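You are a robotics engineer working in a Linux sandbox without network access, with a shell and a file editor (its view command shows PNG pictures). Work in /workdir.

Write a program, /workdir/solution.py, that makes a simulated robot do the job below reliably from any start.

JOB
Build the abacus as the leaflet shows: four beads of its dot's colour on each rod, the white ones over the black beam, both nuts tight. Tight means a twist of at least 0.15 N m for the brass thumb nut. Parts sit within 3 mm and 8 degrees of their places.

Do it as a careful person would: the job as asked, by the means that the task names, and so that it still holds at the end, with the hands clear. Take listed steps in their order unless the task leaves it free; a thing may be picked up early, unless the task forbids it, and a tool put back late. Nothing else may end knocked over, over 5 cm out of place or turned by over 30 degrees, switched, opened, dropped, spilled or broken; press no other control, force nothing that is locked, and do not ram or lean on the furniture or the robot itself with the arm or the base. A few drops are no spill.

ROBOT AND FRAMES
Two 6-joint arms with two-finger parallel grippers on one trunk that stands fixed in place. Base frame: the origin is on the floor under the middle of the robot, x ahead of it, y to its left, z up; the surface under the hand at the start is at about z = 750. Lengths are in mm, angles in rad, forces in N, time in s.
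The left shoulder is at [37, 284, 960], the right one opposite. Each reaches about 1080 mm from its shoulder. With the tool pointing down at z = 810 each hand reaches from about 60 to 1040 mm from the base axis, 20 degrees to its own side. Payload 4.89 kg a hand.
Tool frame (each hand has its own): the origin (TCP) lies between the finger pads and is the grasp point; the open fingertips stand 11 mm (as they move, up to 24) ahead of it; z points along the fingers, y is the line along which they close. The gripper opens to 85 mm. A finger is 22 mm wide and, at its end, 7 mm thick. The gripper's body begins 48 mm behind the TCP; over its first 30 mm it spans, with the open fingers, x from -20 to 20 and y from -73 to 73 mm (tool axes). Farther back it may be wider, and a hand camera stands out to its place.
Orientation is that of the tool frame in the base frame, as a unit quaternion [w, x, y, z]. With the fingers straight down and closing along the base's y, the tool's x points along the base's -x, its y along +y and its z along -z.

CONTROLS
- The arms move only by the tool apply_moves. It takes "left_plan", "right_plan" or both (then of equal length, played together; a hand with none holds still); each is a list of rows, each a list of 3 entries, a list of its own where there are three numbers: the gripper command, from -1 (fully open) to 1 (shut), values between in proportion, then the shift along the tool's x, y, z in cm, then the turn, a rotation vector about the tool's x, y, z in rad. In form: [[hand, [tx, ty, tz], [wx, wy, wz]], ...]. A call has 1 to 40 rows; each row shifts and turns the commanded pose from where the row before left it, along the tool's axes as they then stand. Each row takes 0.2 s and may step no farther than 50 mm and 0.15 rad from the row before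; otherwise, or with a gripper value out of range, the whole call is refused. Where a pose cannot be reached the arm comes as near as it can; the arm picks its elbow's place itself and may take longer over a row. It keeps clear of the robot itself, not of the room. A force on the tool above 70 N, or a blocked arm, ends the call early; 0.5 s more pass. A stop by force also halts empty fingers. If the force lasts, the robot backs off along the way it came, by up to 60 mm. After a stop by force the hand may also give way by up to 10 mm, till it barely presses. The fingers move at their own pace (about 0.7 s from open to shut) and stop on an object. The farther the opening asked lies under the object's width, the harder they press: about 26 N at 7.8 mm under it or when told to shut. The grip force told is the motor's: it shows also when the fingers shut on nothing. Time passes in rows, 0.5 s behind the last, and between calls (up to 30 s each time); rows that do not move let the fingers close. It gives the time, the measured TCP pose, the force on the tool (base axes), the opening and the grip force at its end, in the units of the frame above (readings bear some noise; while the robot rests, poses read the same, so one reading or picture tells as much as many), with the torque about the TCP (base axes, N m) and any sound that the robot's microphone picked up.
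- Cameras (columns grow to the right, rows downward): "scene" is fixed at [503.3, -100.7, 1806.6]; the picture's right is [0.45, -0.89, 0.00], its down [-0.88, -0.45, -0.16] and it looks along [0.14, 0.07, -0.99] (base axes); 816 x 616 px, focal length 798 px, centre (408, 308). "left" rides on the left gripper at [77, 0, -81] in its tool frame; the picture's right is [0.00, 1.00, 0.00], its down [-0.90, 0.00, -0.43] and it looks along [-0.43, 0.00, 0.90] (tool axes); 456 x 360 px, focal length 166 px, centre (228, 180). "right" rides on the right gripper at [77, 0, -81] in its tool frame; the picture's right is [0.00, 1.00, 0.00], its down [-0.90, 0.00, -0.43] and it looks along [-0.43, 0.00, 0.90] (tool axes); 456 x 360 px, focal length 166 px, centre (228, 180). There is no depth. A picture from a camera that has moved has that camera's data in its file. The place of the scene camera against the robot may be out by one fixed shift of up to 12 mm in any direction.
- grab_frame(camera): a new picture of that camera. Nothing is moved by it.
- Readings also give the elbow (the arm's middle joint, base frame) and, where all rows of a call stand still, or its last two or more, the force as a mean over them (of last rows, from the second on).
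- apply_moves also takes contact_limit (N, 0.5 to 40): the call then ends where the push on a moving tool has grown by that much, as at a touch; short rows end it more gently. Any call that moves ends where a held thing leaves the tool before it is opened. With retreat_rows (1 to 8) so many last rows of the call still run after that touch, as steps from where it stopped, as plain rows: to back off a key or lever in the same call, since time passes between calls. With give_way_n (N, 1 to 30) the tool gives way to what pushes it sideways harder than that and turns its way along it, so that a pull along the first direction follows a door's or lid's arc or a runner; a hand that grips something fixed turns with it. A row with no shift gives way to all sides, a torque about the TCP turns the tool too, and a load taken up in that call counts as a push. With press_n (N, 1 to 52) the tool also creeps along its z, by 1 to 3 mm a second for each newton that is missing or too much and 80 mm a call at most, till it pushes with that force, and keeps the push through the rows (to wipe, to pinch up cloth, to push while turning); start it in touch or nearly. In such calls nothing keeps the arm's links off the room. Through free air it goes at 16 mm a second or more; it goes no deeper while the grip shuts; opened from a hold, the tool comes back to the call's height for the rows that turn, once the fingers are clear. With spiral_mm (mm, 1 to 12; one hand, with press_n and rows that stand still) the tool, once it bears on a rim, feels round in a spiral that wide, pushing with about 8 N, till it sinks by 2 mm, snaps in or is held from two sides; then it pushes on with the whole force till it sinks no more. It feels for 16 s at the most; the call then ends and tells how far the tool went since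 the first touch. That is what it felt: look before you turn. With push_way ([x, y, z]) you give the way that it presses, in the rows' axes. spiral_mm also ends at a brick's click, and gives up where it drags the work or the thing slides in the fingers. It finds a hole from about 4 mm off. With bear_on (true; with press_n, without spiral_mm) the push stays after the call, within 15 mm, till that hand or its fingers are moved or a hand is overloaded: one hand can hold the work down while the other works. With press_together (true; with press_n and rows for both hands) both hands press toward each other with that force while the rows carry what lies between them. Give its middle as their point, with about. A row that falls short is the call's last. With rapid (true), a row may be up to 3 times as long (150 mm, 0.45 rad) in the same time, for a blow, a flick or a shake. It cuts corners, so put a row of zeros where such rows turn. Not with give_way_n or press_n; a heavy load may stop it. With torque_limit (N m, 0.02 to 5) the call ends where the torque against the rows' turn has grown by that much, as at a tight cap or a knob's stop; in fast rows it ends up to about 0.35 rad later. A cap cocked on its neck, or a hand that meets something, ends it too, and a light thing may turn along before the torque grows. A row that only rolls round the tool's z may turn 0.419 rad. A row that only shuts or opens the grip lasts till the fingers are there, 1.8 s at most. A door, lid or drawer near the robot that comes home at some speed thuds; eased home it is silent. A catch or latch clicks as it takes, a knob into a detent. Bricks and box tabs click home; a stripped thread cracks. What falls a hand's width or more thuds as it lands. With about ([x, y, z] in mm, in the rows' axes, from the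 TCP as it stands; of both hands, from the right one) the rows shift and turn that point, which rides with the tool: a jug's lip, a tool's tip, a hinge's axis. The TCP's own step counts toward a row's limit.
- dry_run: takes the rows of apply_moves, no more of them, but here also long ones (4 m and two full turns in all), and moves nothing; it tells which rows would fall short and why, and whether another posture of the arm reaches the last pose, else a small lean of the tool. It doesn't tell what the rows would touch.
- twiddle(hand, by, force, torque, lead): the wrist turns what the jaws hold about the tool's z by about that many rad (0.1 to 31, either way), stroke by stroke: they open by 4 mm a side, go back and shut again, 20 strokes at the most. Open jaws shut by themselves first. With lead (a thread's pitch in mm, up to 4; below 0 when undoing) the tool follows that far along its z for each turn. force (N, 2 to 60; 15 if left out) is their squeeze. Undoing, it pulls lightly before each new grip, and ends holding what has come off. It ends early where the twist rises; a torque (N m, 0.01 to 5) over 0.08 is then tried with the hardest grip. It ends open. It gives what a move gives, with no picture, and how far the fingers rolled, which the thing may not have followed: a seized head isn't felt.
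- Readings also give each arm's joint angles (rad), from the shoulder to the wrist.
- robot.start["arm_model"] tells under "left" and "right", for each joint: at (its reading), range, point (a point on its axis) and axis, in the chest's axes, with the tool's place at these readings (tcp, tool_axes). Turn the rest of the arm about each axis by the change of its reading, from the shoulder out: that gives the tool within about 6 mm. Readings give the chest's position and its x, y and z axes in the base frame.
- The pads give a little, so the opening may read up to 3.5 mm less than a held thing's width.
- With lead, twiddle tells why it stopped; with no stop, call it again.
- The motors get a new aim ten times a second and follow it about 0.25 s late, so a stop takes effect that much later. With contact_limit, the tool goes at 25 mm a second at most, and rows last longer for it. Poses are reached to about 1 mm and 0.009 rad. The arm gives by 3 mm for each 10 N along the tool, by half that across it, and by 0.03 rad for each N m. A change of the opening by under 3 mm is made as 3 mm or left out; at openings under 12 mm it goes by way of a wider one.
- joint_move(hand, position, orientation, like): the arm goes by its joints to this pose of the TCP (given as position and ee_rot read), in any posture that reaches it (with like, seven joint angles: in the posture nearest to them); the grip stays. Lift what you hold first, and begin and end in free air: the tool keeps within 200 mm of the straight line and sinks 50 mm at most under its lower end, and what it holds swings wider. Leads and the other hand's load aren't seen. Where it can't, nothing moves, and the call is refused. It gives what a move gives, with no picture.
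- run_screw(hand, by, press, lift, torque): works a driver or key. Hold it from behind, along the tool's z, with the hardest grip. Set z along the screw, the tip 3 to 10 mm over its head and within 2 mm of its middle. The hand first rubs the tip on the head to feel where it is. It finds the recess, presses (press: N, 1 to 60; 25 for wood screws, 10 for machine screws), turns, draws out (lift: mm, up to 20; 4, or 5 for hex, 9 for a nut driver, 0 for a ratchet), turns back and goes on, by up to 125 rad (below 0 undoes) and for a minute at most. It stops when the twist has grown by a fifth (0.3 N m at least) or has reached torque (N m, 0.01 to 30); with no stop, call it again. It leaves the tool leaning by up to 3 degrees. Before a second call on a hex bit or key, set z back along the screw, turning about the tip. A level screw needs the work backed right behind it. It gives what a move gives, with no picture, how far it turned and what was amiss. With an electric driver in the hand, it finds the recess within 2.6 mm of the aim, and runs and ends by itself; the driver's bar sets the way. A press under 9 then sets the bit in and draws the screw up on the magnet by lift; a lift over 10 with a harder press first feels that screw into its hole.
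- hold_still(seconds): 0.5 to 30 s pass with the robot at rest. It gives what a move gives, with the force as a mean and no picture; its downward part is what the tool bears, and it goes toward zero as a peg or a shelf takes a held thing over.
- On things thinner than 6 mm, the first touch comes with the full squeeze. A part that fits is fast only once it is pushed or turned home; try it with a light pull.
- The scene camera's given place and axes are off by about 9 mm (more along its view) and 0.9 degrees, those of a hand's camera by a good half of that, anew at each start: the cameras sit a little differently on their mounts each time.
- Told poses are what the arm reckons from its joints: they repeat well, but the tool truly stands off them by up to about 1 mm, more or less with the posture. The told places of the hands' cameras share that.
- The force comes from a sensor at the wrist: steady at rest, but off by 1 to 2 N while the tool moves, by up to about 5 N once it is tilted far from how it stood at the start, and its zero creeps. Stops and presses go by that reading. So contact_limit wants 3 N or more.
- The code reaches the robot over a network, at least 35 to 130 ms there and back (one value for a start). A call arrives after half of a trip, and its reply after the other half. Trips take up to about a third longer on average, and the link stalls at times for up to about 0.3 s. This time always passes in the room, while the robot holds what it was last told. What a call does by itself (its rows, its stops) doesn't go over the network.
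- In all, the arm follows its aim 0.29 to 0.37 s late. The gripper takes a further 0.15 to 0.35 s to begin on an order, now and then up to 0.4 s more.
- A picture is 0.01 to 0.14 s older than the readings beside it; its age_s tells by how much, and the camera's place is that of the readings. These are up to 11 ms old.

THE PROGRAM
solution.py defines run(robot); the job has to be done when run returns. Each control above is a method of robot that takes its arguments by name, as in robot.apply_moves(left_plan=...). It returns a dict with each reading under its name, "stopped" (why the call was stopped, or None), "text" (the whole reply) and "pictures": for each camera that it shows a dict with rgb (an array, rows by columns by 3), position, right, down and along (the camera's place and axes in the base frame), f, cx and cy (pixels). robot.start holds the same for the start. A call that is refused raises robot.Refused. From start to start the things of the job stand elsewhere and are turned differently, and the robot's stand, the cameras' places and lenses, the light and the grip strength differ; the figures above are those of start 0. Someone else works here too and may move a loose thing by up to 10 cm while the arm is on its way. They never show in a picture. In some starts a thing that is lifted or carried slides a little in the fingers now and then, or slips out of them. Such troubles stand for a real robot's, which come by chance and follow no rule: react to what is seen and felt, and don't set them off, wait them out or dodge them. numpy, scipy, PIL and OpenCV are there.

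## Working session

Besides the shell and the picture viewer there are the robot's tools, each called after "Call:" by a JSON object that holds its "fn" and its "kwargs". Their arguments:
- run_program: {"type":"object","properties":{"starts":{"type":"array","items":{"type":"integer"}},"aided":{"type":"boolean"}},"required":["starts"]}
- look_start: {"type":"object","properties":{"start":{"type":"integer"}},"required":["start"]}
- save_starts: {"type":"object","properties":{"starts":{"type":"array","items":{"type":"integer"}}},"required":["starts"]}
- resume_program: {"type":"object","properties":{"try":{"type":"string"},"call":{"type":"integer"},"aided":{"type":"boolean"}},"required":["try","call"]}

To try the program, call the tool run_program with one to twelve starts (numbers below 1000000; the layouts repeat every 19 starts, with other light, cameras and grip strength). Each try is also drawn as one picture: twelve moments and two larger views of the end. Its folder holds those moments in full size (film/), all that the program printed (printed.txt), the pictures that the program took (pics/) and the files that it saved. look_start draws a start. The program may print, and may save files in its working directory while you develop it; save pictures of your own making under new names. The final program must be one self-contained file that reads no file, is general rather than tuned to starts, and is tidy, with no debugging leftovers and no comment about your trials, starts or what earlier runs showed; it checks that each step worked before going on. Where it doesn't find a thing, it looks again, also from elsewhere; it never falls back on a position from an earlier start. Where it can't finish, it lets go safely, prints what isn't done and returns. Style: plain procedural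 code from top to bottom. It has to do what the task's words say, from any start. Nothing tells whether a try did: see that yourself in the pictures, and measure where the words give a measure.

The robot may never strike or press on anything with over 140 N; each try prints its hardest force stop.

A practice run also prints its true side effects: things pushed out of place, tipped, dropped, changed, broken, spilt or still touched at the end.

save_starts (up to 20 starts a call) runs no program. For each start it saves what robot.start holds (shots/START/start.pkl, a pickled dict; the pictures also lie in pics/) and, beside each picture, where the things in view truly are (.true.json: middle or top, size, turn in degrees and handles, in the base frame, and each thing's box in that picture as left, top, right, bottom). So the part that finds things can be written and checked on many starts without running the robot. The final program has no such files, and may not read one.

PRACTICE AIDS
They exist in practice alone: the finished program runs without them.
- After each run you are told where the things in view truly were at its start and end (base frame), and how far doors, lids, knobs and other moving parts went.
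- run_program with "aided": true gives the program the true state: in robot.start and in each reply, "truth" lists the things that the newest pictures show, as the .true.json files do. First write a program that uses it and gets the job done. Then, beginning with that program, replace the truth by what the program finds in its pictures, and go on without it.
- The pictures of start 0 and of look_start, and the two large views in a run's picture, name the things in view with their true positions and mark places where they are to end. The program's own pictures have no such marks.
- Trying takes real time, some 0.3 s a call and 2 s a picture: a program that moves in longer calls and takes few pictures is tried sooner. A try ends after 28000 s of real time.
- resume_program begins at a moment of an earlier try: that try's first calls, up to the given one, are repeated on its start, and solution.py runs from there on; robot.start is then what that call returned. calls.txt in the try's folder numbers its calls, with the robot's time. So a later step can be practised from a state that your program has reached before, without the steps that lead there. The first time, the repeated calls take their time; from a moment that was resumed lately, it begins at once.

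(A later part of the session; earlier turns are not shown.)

Call:
{"fn": "run_program", "kwargs": {"starts": [19,22,24,25,26,28,30,23,34,37,21,20]}}

```text
start 19: the program ran to its end; ended at 1173 s after 555 calls; force stops 0; side effects: none; picture: runs/018_start19/film.png
truly, at the start (base frame, mm): red abacus bead middle [715.0, 230.0, 767.0], turned 116.0 degrees; yellow abacus bead middle [853.0, -26.0, 767.0], turned 165.0 degrees; blue abacus bead middle [706.0, 309.0, 758.0], turned -115.0 degrees; red abacus bead middle [650.0, 23.0, 767.0], turned 180.0 degrees; yellow abacus bead middle [616.0, 168.0, 767.0], turned 163.0 degrees; blue abacus bead middle [677.0, -50.0, 767.0], turned 0.0 degrees; red abacus bead middle [577.0, 299.0, 758.0], turned 48.0 degrees; yellow abacus bead middle [710.0, 152.0, 767.0], turned -90.0 degrees; blue abacus bead middle [677.0, -123.0, 767.0], turned -105.0 degrees; red abacus bead middle [582.0, 97.0, 767.0], turned -113.0 degrees; yellow abacus bead middle [564.0, -226.0, 767.0], turned 34.0 degrees; blue abacus bead middle [556.0, -37.0, 767.0], turned -155.0 degrees; white abacus bead middle [622.0, -63.0, 767.0], turned -170.0 degrees; white abacus bead middle [755.0, 138.0, 767.0], turned 81.0 degrees; white abacus bead middle [789.0, 84.0, 767.0], turned -32.0 degrees; black abacus beam middle [720.0, -255.0, 772.0], turned 0.0 degrees
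truly, at the end (base frame, mm): red abacus bead middle [758.0, -25.0, 817.0], turned 62.0 degrees; yellow abacus bead middle [758.0, -71.0, 833.0], turned -172.0 degrees; blue abacus bead middle [759.0, -116.0, 785.0], turned -15.0 degrees; red abacus bead middle [758.0, -26.0, 801.0], turned 178.0 degrees; yellow abacus bead middle [758.0, -71.0, 785.0], turned 148.0 degrees; blue abacus bead middle [758.0, -116.0, 817.0], turned 1.0 degrees; red abacus bead middle [758.0, -26.0, 833.0], turned 92.0 degrees; yellow abacus bead middle [758.0, -71.0, 801.0], turned -85.0 degrees; blue abacus bead middle [758.0, -115.0, 833.0], turned -80.0 degrees; red abacus bead middle [758.0, -26.0, 785.0], turned -122.0 degrees; yellow abacus bead middle [759.0, -71.0, 817.0], turned 20.0 degrees; blue abacus bead middle [758.0, -116.0, 801.0], turned 179.0 degrees; white abacus bead middle [759.0, -26.0, 877.0], turned -119.0 degrees; white abacus bead middle [759.0, -71.0, 877.0], turned 77.0 degrees; white abacus bead middle [758.0, -116.0, 877.0], turned 28.0 degrees; black abacus beam middle [758.0, -70.0, 863.0], turned 90.0 degrees
The abacus is built and both nuts are tight.
real 3138

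start 22: the program ran to its end; ended at 1304 s after 588 calls; force stops 0; side effects: none; picture: runs/018_start22/film.png
truly, at the start (base frame, mm): red abacus bead middle [673.0, 349.0, 758.0], turned -41.0 degrees; yellow abacus bead middle [770.0, 202.0, 767.0], turned -90.0 degrees; blue abacus bead middle [713.0, 296.0, 767.0], turned -139.0 degrees; red abacus bead middle [623.0, 140.0, 767.0], turned 22.0 degrees; yellow abacus bead middle [523.0, 216.0, 758.0], turned -158.0 degrees; blue abacus bead middle [677.0, 0.0, 767.0], turned 165.0 degrees; red abacus bead middle [591.0, 314.0, 762.0], turned -179.0 degrees; yellow abacus bead middle [627.0, 208.0, 767.0], turned 52.0 degrees; blue abacus bead middle [577.0, 169.0, 767.0], turned 106.0 degrees; red abacus bead middle [575.0, 57.0, 767.0], turned -78.0 degrees; yellow abacus bead middle [521.0, -48.0, 758.0], turned 45.0 degrees; blue abacus bead middle [523.0, 100.0, 760.0], turned 141.0 degrees; white abacus bead middle [630.0, 57.0, 767.0], turned 76.0 degrees; white abacus bead middle [771.0, 252.0, 767.0], turned 22.0 degrees; white abacus bead middle [862.0, 13.0, 767.0], turned 60.0 degrees; black abacus beam middle [720.0, -205.0, 772.0], turned 0.0 degrees
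truly, at the end (base frame, mm): red abacus bead middle [761.0, 25.0, 817.0], turned -5.0 degrees; yellow abacus bead middle [761.0, -20.0, 801.0], turned -135.0 degrees; blue abacus bead middle [761.0, -65.0, 785.0], turned -96.0 degrees; red abacus bead middle [762.0, 25.0, 785.0], turned 28.0 degrees; yellow abacus bead middle [761.0, -20.0, 833.0], turned -157.0 degrees; blue abacus bead middle [760.0, -66.0, 833.0], turned 175.0 degrees; red abacus bead middle [762.0, 25.0, 833.0], turned -160.0 degrees; yellow abacus bead middle [761.0, -20.0, 785.0], turned 42.0 degrees; blue abacus bead middle [759.0, -66.0, 801.0], turned 67.0 degrees; red abacus bead middle [761.0, 25.0, 801.0], turned -24.0 degrees; yellow abacus bead middle [761.0, -20.0, 817.0], turned 42.0 degrees; blue abacus bead middle [760.0, -65.0, 817.0], turned -140.0 degrees; white abacus bead middle [762.0, 25.0, 877.0], turned -24.0 degrees; white abacus bead middle [759.0, -66.0, 877.0], turned 67.0 degrees; white abacus bead middle [760.0, -20.0, 877.0], turned -152.0 degrees; black abacus beam middle [760.0, -21.0, 863.0], turned 89.0 degrees
The abacus is built and both nuts are tight.
real 3427

start 24: the program ran to its end; ended at 1336 s after 586 calls; force stops 0; side effects: none; picture: runs/018_start24/film.png
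truly, at the start (base frame, mm): red abacus bead middle [637.0, 184.0, 767.0], turned 98.0 degrees; yellow abacus bead middle [870.0, 102.0, 767.0], turned -90.0 degrees; blue abacus bead middle [691.0, 262.0, 758.0], turned -171.0 degrees; red abacus bead middle [771.0, -76.0, 767.0], turned 67.0 degrees; yellow abacus bead middle [689.0, 100.0, 767.0], turned -90.0 degrees; blue abacus bead middle [749.0, -15.0, 767.0], turned -19.0 degrees; red abacus bead middle [639.0, 236.0, 758.0], turned -152.0 degrees; yellow abacus bead middle [837.0, 31.0, 767.0], turned 104.0 degrees; blue abacus bead middle [637.0, 57.0, 767.0], turned 92.0 degrees; red abacus bead middle [663.0, -180.0, 767.0], turned -137.0 degrees; yellow abacus bead middle [656.0, -32.0, 767.0], turned 59.0 degrees; blue abacus bead middle [627.0, -117.0, 762.0], turned -60.0 degrees; white abacus bead middle [742.0, 98.0, 767.0], turned 131.0 degrees; white abacus bead middle [944.0, 18.0, 767.0], turned 98.0 degrees; white abacus bead middle [946.0, -30.0, 767.0], turned -27.0 degrees; black abacus beam middle [854.0, -288.0, 772.0], turned 176.0 degrees
truly, at the end (base frame, mm): red abacus bead middle [809.0, -46.0, 833.0], turned 111.0 degrees; yellow abacus bead middle [806.0, -91.0, 817.0], turned -116.0 degrees; blue abacus bead middle [801.0, -136.0, 817.0], turned -169.0 degrees; red abacus bead middle [809.0, -48.0, 785.0], turned 64.0 degrees; yellow abacus bead middle [806.0, -92.0, 833.0], turned -93.0 degrees; blue abacus bead middle [801.0, -136.0, 785.0], turned -57.0 degrees; red abacus bead middle [809.0, -46.0, 817.0], turned -105.0 degrees; yellow abacus bead middle [805.0, -92.0, 785.0], turned 102.0 degrees; blue abacus bead middle [801.0, -137.0, 801.0], turned 73.0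 degrees; red abacus bead middle [810.0, -46.0, 801.0], turned -105.0 degrees; yellow abacus bead middle [806.0, -91.0, 801.0], turned 76.0 degrees; blue abacus bead middle [802.0, -136.0, 833.0], turned -157.0 degrees; white abacus bead middle [809.0, -47.0, 877.0], turned -133.0 degrees; white abacus bead middle [805.0, -91.0, 877.0], turned 110.0 degrees; white abacus bead middle [801.0, -136.0, 877.0], turned -89.0 degrees; black abacus beam middle [805.0, -91.0, 863.0], turned -95.0 degrees
The abacus is built and both nuts are tight.
real 3515

start 25: the program ran to its end; ended at 1180 s after 520 calls; force stops 0; side effects: none; picture: runs/018_start25/film.png
truly, at the start (base frame, mm): red abacus bead middle [700.0, 298.0, 767.0], turned -94.0 degrees; yellow abacus bead middle [878.0, 143.0, 767.0], turned 60.0 degrees; blue abacus bead middle [592.0, 271.0, 767.0], turned 117.0 degrees; red abacus bead middle [754.0, 133.0, 767.0], turned -139.0 degrees; yellow abacus bead middle [592.0, 183.0, 767.0], turned -62.0 degrees; blue abacus bead middle [701.0, -40.0, 767.0], turned -171.0 degrees; red abacus bead middle [739.0, 374.0, 758.0], turned -112.0 degrees; yellow abacus bead middle [760.0, 202.0, 767.0], turned -90.0 degrees; blue abacus bead middle [633.0, 115.0, 767.0], turned -116.0 degrees; red abacus bead middle [586.0, -76.0, 767.0], turned 102.0 degrees; yellow abacus bead middle [606.0, -127.0, 767.0], turned 60.0 degrees; blue abacus bead middle [587.0, 54.0, 767.0], turned -169.0 degrees; white abacus bead middle [719.0, 48.0, 767.0], turned -36.0 degrees; white abacus bead middle [829.0, 215.0, 767.0], turned 81.0 degrees; white abacus bead middle [903.0, 68.0, 767.0], turned 76.0 degrees; black abacus beam middle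 [770.0, -205.0, 772.0], turned 0.0 degrees
truly, at the end (base frame, mm): red abacus bead middle [812.0, 25.0, 801.0], turned -57.0 degrees; yellow abacus bead middle [811.0, -19.0, 801.0], turned 55.0 degrees; blue abacus bead middle [811.0, -65.0, 785.0], turned 112.0 degrees; red abacus bead middle [812.0, 25.0, 785.0], turned 166.0 degrees; yellow abacus bead middle [812.0, -19.0, 817.0], turned -84.0 degrees; blue abacus bead middle [811.0, -64.0, 817.0], turned -156.0 degrees; red abacus bead middle [812.0, 25.0, 817.0], turned -114.0 degrees; yellow abacus bead middle [812.0, -20.0, 785.0], turned -78.0 degrees; blue abacus bead middle [811.0, -65.0, 801.0], turned 22.0 degrees; red abacus bead middle [812.0, 25.0, 833.0], turned 89.0 degrees; yellow abacus bead middle [812.0, -19.0, 833.0], turned 51.0 degrees; blue abacus bead middle [811.0, -65.0, 833.0], turned 168.0 degrees; white abacus bead middle [811.0, -19.0, 877.0], turned -28.0 degrees; white abacus bead middle [812.0, 26.0, 877.0], turned 103.0 degrees; white abacus bead middle [810.0, -64.0, 877.0], turned 106.0 degrees; black abacus beam middle [811.0, -19.0, 863.0], turned 89.0 degrees
The abacus is built and both nuts are tight.
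real 3211

start 26: the program ran to its end; ended at 1207 s after 533 calls; force stops 0; side effects: none; picture: runs/018_start26/film.png
truly, at the start (base frame, mm): red abacus bead middle [530.0, 204.0, 762.0], turned 66.0 degrees; yellow abacus bead middle [765.0, 31.0, 767.0], turned 149.0 degrees; blue abacus bead middle [653.0, 248.0, 758.0], turned 54.0 degrees; red abacus bead middle [691.0, 59.0, 767.0], turned 2.0 degrees; yellow abacus bead middle [543.0, -76.0, 767.0], turned 77.0 degrees; blue abacus bead middle [686.0, -59.0, 767.0], turned -143.0 degrees; red abacus bead middle [751.0, 136.0, 767.0], turned -94.0 degrees; yellow abacus bead middle [592.0, -86.0, 767.0], turned -132.0 degrees; blue abacus bead middle [684.0, 106.0, 767.0], turned -15.0 degrees; red abacus bead middle [552.0, 118.0, 767.0], turned 89.0 degrees; yellow abacus bead middle [685.0, -199.0, 767.0], turned -131.0 degrees; blue abacus bead middle [636.0, -241.0, 767.0], turned -171.0 degrees; white abacus bead middle [671.0, 5.0, 767.0], turned 76.0 degrees; white abacus bead middle [832.0, -57.0, 767.0], turned -70.0 degrees; white abacus bead middle [854.0, 51.0, 767.0], turned 135.0 degrees; black abacus beam middle [770.0, -298.0, 771.0], turned -2.0 degrees
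truly, at the end (base frame, mm): red abacus bead middle [762.0, -74.0, 833.0], turned -163.0 degrees; yellow abacus bead middle [763.0, -119.0, 801.0], turned 129.0 degrees; blue abacus bead middle [762.0, -163.0, 785.0], turned 25.0 degrees; red abacus bead middle [763.0, -74.0, 801.0], turned 2.0 degrees; yellow abacus bead middle [763.0, -118.0, 833.0], turned 88.0 degrees; blue abacus bead middle [761.0, -163.0, 801.0], turned 158.0 degrees; red abacus bead middle [762.0, -73.0, 817.0], turned -148.0 degrees; yellow abacus bead middle [763.0, -119.0, 785.0], turned -127.0 degrees; blue abacus bead middle [761.0, -163.0, 817.0], turned -52.0 degrees; red abacus bead middle [762.0, -74.0, 785.0], turned 41.0 degrees; yellow abacus bead middle [763.0, -118.0, 817.0], turned -159.0 degrees; blue abacus bead middle [761.0, -163.0, 833.0], turned -132.0 degrees; white abacus bead middle [763.0, -74.0, 877.0], turned 20.0 degrees; white abacus bead middle [762.0, -118.0, 877.0], turned -20.0 degrees; white abacus bead middle [761.0, -163.0, 877.0], turned 135.0 degrees; black abacus beam middle [763.0, -118.0, 863.0], turned -91.0 degrees
The abacus is built and both nuts are tight.
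real 3213

start 28: the program ran to its end; ended at 1310 s after 588 calls; force stops 0; side effects: none; picture: runs/018_start28/film.png
truly, at the start (base frame, mm): red abacus bead middle [770.0, 448.0, 758.0], turned 165.0 degrees; yellow abacus bead middle [1009.0, 248.0, 767.0], turned -6.0 degrees; blue abacus bead middle [695.0, 376.0, 767.0], turned 161.0 degrees; red abacus bead middle [782.0, 246.0, 767.0], turned -179.0 degrees; yellow abacus bead middle [689.0, 265.0, 767.0], turned 106.0 degrees; blue abacus bead middle [836.0, 88.0, 767.0], turned 128.0 degrees; red abacus bead middle [872.0, 475.0, 758.0], turned -33.0 degrees; yellow abacus bead middle [849.0, 310.0, 767.0], turned -9.0 degrees; blue abacus bead middle [735.0, 39.0, 767.0], turned -159.0 degrees; red abacus bead middle [696.0, 104.0, 767.0], turned 73.0 degrees; yellow abacus bead middle [823.0, -46.0, 767.0], turned 64.0 degrees; blue abacus bead middle [742.0, 274.0, 767.0], turned 94.0 degrees; white abacus bead middle [832.0, 146.0, 767.0], turned 175.0 degrees; white abacus bead middle [940.0, 378.0, 767.0], turned 58.0 degrees; white abacus bead middle [993.0, 126.0, 767.0], turned 3.0 degrees; black abacus beam middle [870.0, -105.0, 772.0], turned 0.0 degrees
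truly, at the end (base frame, mm): red abacus bead middle [792.0, 96.0, 817.0], turned -87.0 degrees; yellow abacus bead middle [794.0, 51.0, 833.0], turned -14.0 degrees; blue abacus bead middle [793.0, 5.0, 801.0], turned -54.0 degrees; red abacus bead middle [793.0, 95.0, 785.0], turned -62.0 degrees; yellow abacus bead middle [794.0, 51.0, 817.0], turned 102.0 degrees; blue abacus bead middle [794.0, 6.0, 785.0], turned 114.0 degrees; red abacus bead middle [794.0, 96.0, 801.0], turned -34.0 degrees; yellow abacus bead middle [793.0, 51.0, 785.0], turned 94.0 degrees; blue abacus bead middle [793.0, 6.0, 833.0], turned 173.0 degrees; red abacus bead middle [792.0, 96.0, 833.0], turned -149.0 degrees; yellow abacus bead middle [793.0, 51.0, 801.0], turned 64.0 degrees; blue abacus bead middle [794.0, 6.0, 817.0], turned -128.0 degrees; white abacus bead middle [792.0, 96.0, 877.0], turned 127.0 degrees; white abacus bead middle [794.0, 6.0, 877.0], turned 26.0 degrees; white abacus bead middle [794.0, 50.0, 877.0], turned 5.0 degrees; black abacus beam middle [793.0, 51.0, 863.0], turned -89.0 degrees
The abacus is built and both nuts are tight.
real 3398

start 30: the program ran to its end; ended at 1480 s after 641 calls; force stops 0; side effects: none; picture: runs/018_start30/film.png
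truly, at the start (base frame, mm): red abacus bead middle [741.0, 478.0, 758.0], turned 58.0 degrees; yellow abacus bead middle [957.0, 163.0, 767.0], turned 7.0 degrees; blue abacus bead middle [672.0, 368.0, 767.0], turned 160.0 degrees; red abacus bead middle [778.0, 290.0, 767.0], turned 85.0 degrees; yellow abacus bead middle [689.0, 300.0, 767.0], turned -90.0 degrees; blue abacus bead middle [787.0, 166.0, 767.0], turned -50.0 degrees; red abacus bead middle [816.0, 463.0, 758.0], turned -50.0 degrees; yellow abacus bead middle [825.0, 291.0, 767.0], turned 155.0 degrees; blue abacus bead middle [665.0, 182.0, 767.0], turned -47.0 degrees; red abacus bead middle [687.0, 249.0, 767.0], turned 70.0 degrees; yellow abacus bead middle [653.0, 9.0, 767.0], turned -104.0 degrees; blue abacus bead middle [627.0, 269.0, 762.0], turned -150.0 degrees; white abacus bead middle [750.0, 245.0, 767.0], turned -90.0 degrees; white abacus bead middle [950.0, 225.0, 767.0], turned -71.0 degrees; white abacus bead middle [869.0, 245.0, 767.0], turned -90.0 degrees; black abacus beam middle [820.0, -105.0, 772.0], turned 0.0 degrees
truly, at the end (base frame, mm): red abacus bead middle [759.0, 123.0, 833.0], turned 45.0 degrees; yellow abacus bead middle [767.0, 79.0, 833.0], turned 34.0 degrees; blue abacus bead middle [776.0, 35.0, 801.0], turned 156.0 degrees; red abacus bead middle [759.0, 123.0, 785.0], turned 29.0 degrees; yellow abacus bead middle [768.0, 78.0, 785.0], turned -125.0 degrees; blue abacus bead middle [776.0, 35.0, 785.0], turned -44.0 degrees; red abacus bead middle [760.0, 123.0, 817.0], turned -87.0 degrees; yellow abacus bead middle [767.0, 80.0, 801.0], turned 169.0 degrees; blue abacus bead middle [775.0, 34.0, 817.0], turned -39.0 degrees; red abacus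 bead middle [759.0, 123.0, 801.0], turned 45.0 degrees; yellow abacus bead middle [768.0, 79.0, 817.0], turned -77.0 degrees; blue abacus bead middle [775.0, 34.0, 833.0], turned -39.0 degrees; white abacus bead middle [759.0, 123.0, 877.0], turned -65.0 degrees; white abacus bead middle [775.0, 35.0, 877.0], turned -64.0 degrees; white abacus bead middle [767.0, 79.0, 877.0], turned -94.0 degrees; black abacus beam middle [767.0, 79.0, 863.0], turned -79.0 degrees
The abacus is built and both nuts are tight.
real 3699

start 23: the program ran to its end; ended at 1383 s after 627 calls; force stops 0; side effects: none; picture: runs/018_start23/film.png
truly, at the start (base frame, mm): red abacus bead middle [670.0, 333.0, 762.0], turned -59.0 degrees; yellow abacus bead middle [928.0, 228.0, 767.0], turned 83.0 degrees; blue abacus bead middle [758.0, 361.0, 761.0], turned 50.0 degrees; red abacus bead middle [834.0, 96.0, 767.0], turned -126.0 degrees; yellow abacus bead middle [673.0, 176.0, 761.0], turned -100.0 degrees; blue abacus bead middle [760.0, 61.0, 767.0], turned -90.0 degrees; red abacus bead middle [873.0, 427.0, 758.0], turned -99.0 degrees; yellow abacus bead middle [731.0, 201.0, 767.0], turned 50.0 degrees; blue abacus bead middle [688.0, 248.0, 767.0], turned 83.0 degrees; red abacus bead middle [723.0, 130.0, 767.0], turned -123.0 degrees; yellow abacus bead middle [673.0, 44.0, 761.0], turned 101.0 degrees; blue abacus bead middle [713.0, -23.0, 767.0], turned -7.0 degrees; white abacus bead middle [804.0, 18.0, 767.0], turned -51.0 degrees; white abacus bead middle [921.0, 312.0, 767.0], turned -90.0 degrees; white abacus bead middle [973.0, 176.0, 767.0], turned 83.0 degrees; black abacus beam middle [895.0, -146.0, 772.0], turned 8.0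 degrees
truly, at the end (base frame, mm): red abacus bead middle [813.0, 57.0, 833.0], turned 74.0 degrees; yellow abacus bead middle [818.0, 12.0, 801.0], turned 61.0 degrees; blue abacus bead middle [825.0, -33.0, 833.0], turned -151.0 degrees; red abacus bead middle [813.0, 57.0, 801.0], turned -105.0 degrees; yellow abacus bead middle [819.0, 12.0, 833.0], turned -3.0 degrees; blue abacus bead middle [825.0, -32.0, 801.0], turned -82.0 degrees; red abacus bead middle [813.0, 57.0, 817.0], turned -104.0 degrees; yellow abacus bead middle [819.0, 13.0, 785.0], turned 53.0 degrees; blue abacus bead middle [824.0, -33.0, 785.0], turned 68.0 degrees; red abacus bead middle [812.0, 57.0, 785.0], turned -92.0 degrees; yellow abacus bead middle [819.0, 11.0, 817.0], turned -122.0 degrees; blue abacus bead middle [825.0, -32.0, 817.0], turned -12.0 degrees; white abacus bead middle [813.0, 56.0, 877.0], turned -95.0 degrees; white abacus bead middle [820.0, 12.0, 877.0], turned -98.0 degrees; white abacus bead middle [825.0, -33.0, 877.0], turned 85.0 degrees; black abacus beam middle [819.0, 13.0, 863.0], turned 98.0 degrees
The abacus is built and both nuts are tight.
real 3400

start 34: the program ran to its end; ended at 1695 s after 702 calls; force stops 0; side effects: none; picture: runs/018_start34/film.png
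truly, at the start (base frame, mm): red abacus bead middle [749.0, 343.0, 758.0], turned -158.0 degrees; yellow abacus bead middle [806.0, 170.0, 767.0], turned 128.0 degrees; blue abacus bead middle [811.0, 282.0, 767.0], turned 130.0 degrees; red abacus bead middle [721.0, 3.0, 767.0], turned 57.0 degrees; yellow abacus bead middle [694.0, -95.0, 767.0], turned 57.0 degrees; blue abacus bead middle [733.0, 102.0, 767.0], turned -95.0 degrees; red abacus bead middle [678.0, 333.0, 758.0], turned 46.0 degrees; yellow abacus bead middle [571.0, 82.0, 762.0], turned 96.0 degrees; blue abacus bead middle [608.0, 28.0, 767.0], turned -121.0 degrees; red abacus bead middle [610.0, 203.0, 767.0], turned 138.0 degrees; yellow abacus bead middle [644.0, -101.0, 767.0], turned -179.0 degrees; blue abacus bead middle [572.0, -126.0, 758.0], turned -125.0 degrees; white abacus bead middle [711.0, 153.0, 767.0], turned -40.0 degrees; white abacus bead middle [886.0, 147.0, 767.0], turned 81.0 degrees; white abacus bead middle [888.0, 53.0, 767.0], turned 138.0 degrees; black abacus beam middle [770.0, -205.0, 772.0], turned 0.0 degrees
truly, at the end (base frame, mm): red abacus bead middle [808.0, 25.0, 817.0], turned 159.0 degrees; yellow abacus bead middle [809.0, -20.0, 785.0], turned 126.0 degrees; blue abacus bead middle [808.0, -66.0, 801.0], turned 121.0 degrees; red abacus bead middle [808.0, 25.0, 801.0], turned 49.0 degrees; yellow abacus bead middle [809.0, -20.0, 817.0], turned 75.0 degrees; blue abacus bead middle [808.0, -65.0, 785.0], turned -111.0 degrees; red abacus bead middle [809.0, 25.0, 833.0], turned 48.0 degrees; yellow abacus bead middle [809.0, -20.0, 833.0], turned 157.0 degrees; blue abacus bead middle [809.0, -65.0, 817.0], turned -104.0 degrees; red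 abacus bead middle [809.0, 25.0, 785.0], turned 114.0 degrees; yellow abacus bead middle [809.0, -20.0, 801.0], turned -178.0 degrees; blue abacus bead middle [809.0, -65.0, 833.0], turned -111.0 degrees; white abacus bead middle [808.0, -20.0, 877.0], turned -15.0 degrees; white abacus bead middle [808.0, -64.0, 877.0], turned 82.0 degrees; white abacus bead middle [809.0, 25.0, 877.0], turned -113.0 degrees; black abacus beam middle [809.0, -20.0, 863.0], turned -91.0 degrees
The abacus is built and both nuts are tight.
real 3968

start 37: the program ran to its end; ended at 1194 s after 553 calls; force stops 0; side effects: none; picture: runs/018_start37/film.png
truly, at the start (base frame, mm): red abacus bead middle [667.0, 434.0, 758.0], turned -17.0 degrees; yellow abacus bead middle [781.0, 209.0, 767.0], turned -47.0 degrees; blue abacus bead middle [585.0, 262.0, 767.0], turned 176.0 degrees; red abacus bead middle [652.0, 69.0, 767.0], turned 31.0 degrees; yellow abacus bead middle [539.0, 117.0, 767.0], turned 54.0 degrees; blue abacus bead middle [647.0, 130.0, 767.0], turned 26.0 degrees; red abacus bead middle [698.0, 378.0, 758.0], turned -88.0 degrees; yellow abacus bead middle [710.0, 202.0, 767.0], turned -90.0 degrees; blue abacus bead middle [550.0, 212.0, 767.0], turned 114.0 degrees; red abacus bead middle [563.0, -152.0, 767.0], turned -148.0 degrees; yellow abacus bead middle [555.0, 45.0, 767.0], turned 74.0 degrees; blue abacus bead middle [724.0, 121.0, 767.0], turned -122.0 degrees; white abacus bead middle [662.0, -2.0, 767.0], turned -21.0 degrees; white abacus bead middle [835.0, 100.0, 767.0], turned -177.0 degrees; white abacus bead middle [829.0, -12.0, 767.0], turned 75.0 degrees; black abacus beam middle [720.0, -205.0, 772.0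], turned 0.0 degrees
truly, at the end (base frame, mm): red abacus bead middle [760.0, 24.0, 817.0], turned 24.0 degrees; yellow abacus bead middle [760.0, -20.0, 817.0], turned -48.0 degrees; blue abacus bead middle [761.0, -66.0, 833.0], turned -133.0 degrees; red abacus bead middle [759.0, 25.0, 785.0], turned -43.0 degrees; yellow abacus bead middle [760.0, -20.0, 833.0], turned 59.0 degrees; blue abacus bead middle [759.0, -65.0, 801.0], turned 51.0 degrees; red abacus bead middle [759.0, 25.0, 801.0], turned -85.0 degrees; yellow abacus bead middle [760.0, -20.0, 785.0], turned -67.0 degrees; blue abacus bead middle [759.0, -65.0, 785.0], turned 151.0 degrees; red abacus bead middle [760.0, 25.0, 833.0], turned -157.0 degrees; yellow abacus bead middle [760.0, -20.0, 801.0], turned 67.0 degrees; blue abacus bead middle [760.0, -65.0, 817.0], turned -153.0 degrees; white abacus bead middle [760.0, 25.0, 877.0], turned -68.0 degrees; white abacus bead middle [759.0, -66.0, 877.0], turned -107.0 degrees; white abacus bead middle [760.0, -20.0, 877.0], turned -135.0 degrees; black abacus beam middle [760.0, -20.0, 863.0], turned 90.0 degrees
The abacus is built and both nuts are tight.
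real 3280

start 21: the program ran to its end; ended at 1438 s after 612 calls; force stops 0; side effects: none; picture: runs/018_start21/film.png
truly, at the start (base frame, mm): red abacus bead middle [695.0, 172.0, 767.0], turned 3.0 degrees; yellow abacus bead middle [955.0, 82.0, 767.0], turned 109.0 degrees; blue abacus bead middle [790.0, 296.0, 758.0], turned -127.0 degrees; red abacus bead middle [783.0, -41.0, 767.0], turned 176.0 degrees; yellow abacus bead middle [798.0, -169.0, 767.0], turned 136.0 degrees; blue abacus bead middle [838.0, 2.0, 767.0], turned -130.0 degrees; red abacus bead middle [880.0, 201.0, 767.0], turned 10.0 degrees; yellow abacus bead middle [825.0, 156.0, 767.0], turned 44.0 degrees; blue abacus bead middle [709.0, 7.0, 767.0], turned 107.0 degrees; red abacus bead middle [840.0, -110.0, 767.0], turned -94.0 degrees; yellow abacus bead middle [694.0, -81.0, 767.0], turned -114.0 degrees; blue abacus bead middle [674.0, 111.0, 761.0], turned -58.0 degrees; white abacus bead middle [767.0, 91.0, 767.0], turned -30.0 degrees; white abacus bead middle [921.0, 212.0, 767.0], turned -90.0 degrees; white abacus bead middle [1007.0, 83.0, 767.0], turned -157.0 degrees; black abacus beam middle [870.0, -255.0, 772.0], turned 0.0 degrees
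truly, at the end (base frame, mm): red abacus bead middle [821.0, -11.0, 817.0], turned 3.0 degrees; yellow abacus bead middle [815.0, -55.0, 817.0], turned 93.0 degrees; blue abacus bead middle [810.0, -100.0, 785.0], turned -130.0 degrees; red abacus bead middle [821.0, -10.0, 801.0], turned 26.0 degrees; yellow abacus bead middle [815.0, -55.0, 801.0], turned 14.0 degrees; blue abacus bead middle [811.0, -100.0, 801.0], turned -128.0 degrees; red abacus bead middle [821.0, -10.0, 833.0], turned 25.0 degrees; yellow abacus bead middle [816.0, -56.0, 785.0], turned 43.0 degrees; blue abacus bead middle [811.0, -100.0, 817.0], turned -38.0 degrees; red abacus bead middle [820.0, -10.0, 785.0], turned -122.0 degrees; yellow abacus bead middle [815.0, -56.0, 833.0], turned -109.0 degrees; blue abacus bead middle [810.0, -100.0, 833.0], turned 33.0 degrees; white abacus bead middle [822.0, -10.0, 877.0], turned -27.0 degrees; white abacus bead middle [816.0, -55.0, 877.0], turned -89.0 degrees; white abacus bead middle [811.0, -99.0, 877.0], turned -157.0 degrees; black abacus beam middle [816.0, -55.0, 863.0], turned 83.0 degrees
The abacus is built and both nuts are tight.
real 3489

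start 20: the program ran to its end; ended at 1304 s after 574 calls; force stops 0; side effects: none; picture: runs/018_start20/film.png
truly, at the start (base frame, mm): red abacus bead middle [814.0, 287.0, 758.0], turned 94.0 degrees; yellow abacus bead middle [957.0, 51.0, 767.0], turned 133.0 degrees; blue abacus bead middle [746.0, 235.0, 758.0], turned -83.0 degrees; red abacus bead middle [810.0, 43.0, 767.0], turned -90.0 degrees; yellow abacus bead middle [701.0, 93.0, 767.0], turned -59.0 degrees; blue abacus bead middle [764.0, -28.0, 767.0], turned 1.0 degrees; red abacus bead middle [624.0, 160.0, 761.0], turned 28.0 degrees; yellow abacus bead middle [642.0, -33.0, 767.0], turned 55.0 degrees; blue abacus bead middle [638.0, 64.0, 767.0], turned 77.0 degrees; red abacus bead middle [698.0, -131.0, 767.0], turned -138.0 degrees; yellow abacus bead middle [726.0, -184.0, 767.0], turned -147.0 degrees; blue abacus bead middle [691.0, 45.0, 767.0], turned -90.0 degrees; white abacus bead middle [749.0, 45.0, 767.0], turned -90.0 degrees; white abacus bead middle [860.0, 119.0, 767.0], turned -112.0 degrees; white abacus bead middle [870.0, 174.0, 767.0], turned 166.0 degrees; black abacus beam middle [820.0, -305.0, 772.0], turned 0.0 degrees
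truly, at the end (base frame, mm): red abacus bead middle [799.0, -47.0, 801.0], turned 100.0 degrees; yellow abacus bead middle [794.0, -91.0, 817.0], turned 109.0 degrees; blue abacus bead middle [788.0, -137.0, 785.0], turned -124.0 degrees; red abacus bead middle [799.0, -46.0, 785.0], turned -96.0 degrees; yellow abacus bead middle [794.0, -91.0, 801.0], turned -112.0 degrees; blue abacus bead middle [788.0, -136.0, 833.0], turned 41.0 degrees; red abacus bead middle [798.0, -46.0, 833.0], turned -68.0 degrees; yellow abacus bead middle [794.0, -91.0, 833.0], turned 68.0 degrees; blue abacus bead middle [788.0, -135.0, 801.0], turned 18.0 degrees; red abacus bead middle [798.0, -47.0, 817.0], turned -110.0 degrees; yellow abacus bead middle [793.0, -92.0, 785.0], turned -166.0 degrees; blue abacus bead middle [789.0, -136.0, 817.0], turned -128.0 degrees; white abacus bead middle [793.0, -91.0, 877.0], turned -115.0 degrees; white abacus bead middle [789.0, -136.0, 877.0], turned -119.0 degrees; white abacus bead middle [799.0, -46.0, 877.0], turned 150.0 degrees; black abacus beam middle [793.0, -91.0, 863.0], turned 84.0 degrees
The abacus is built and both nuts are tight.
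real 3278
```

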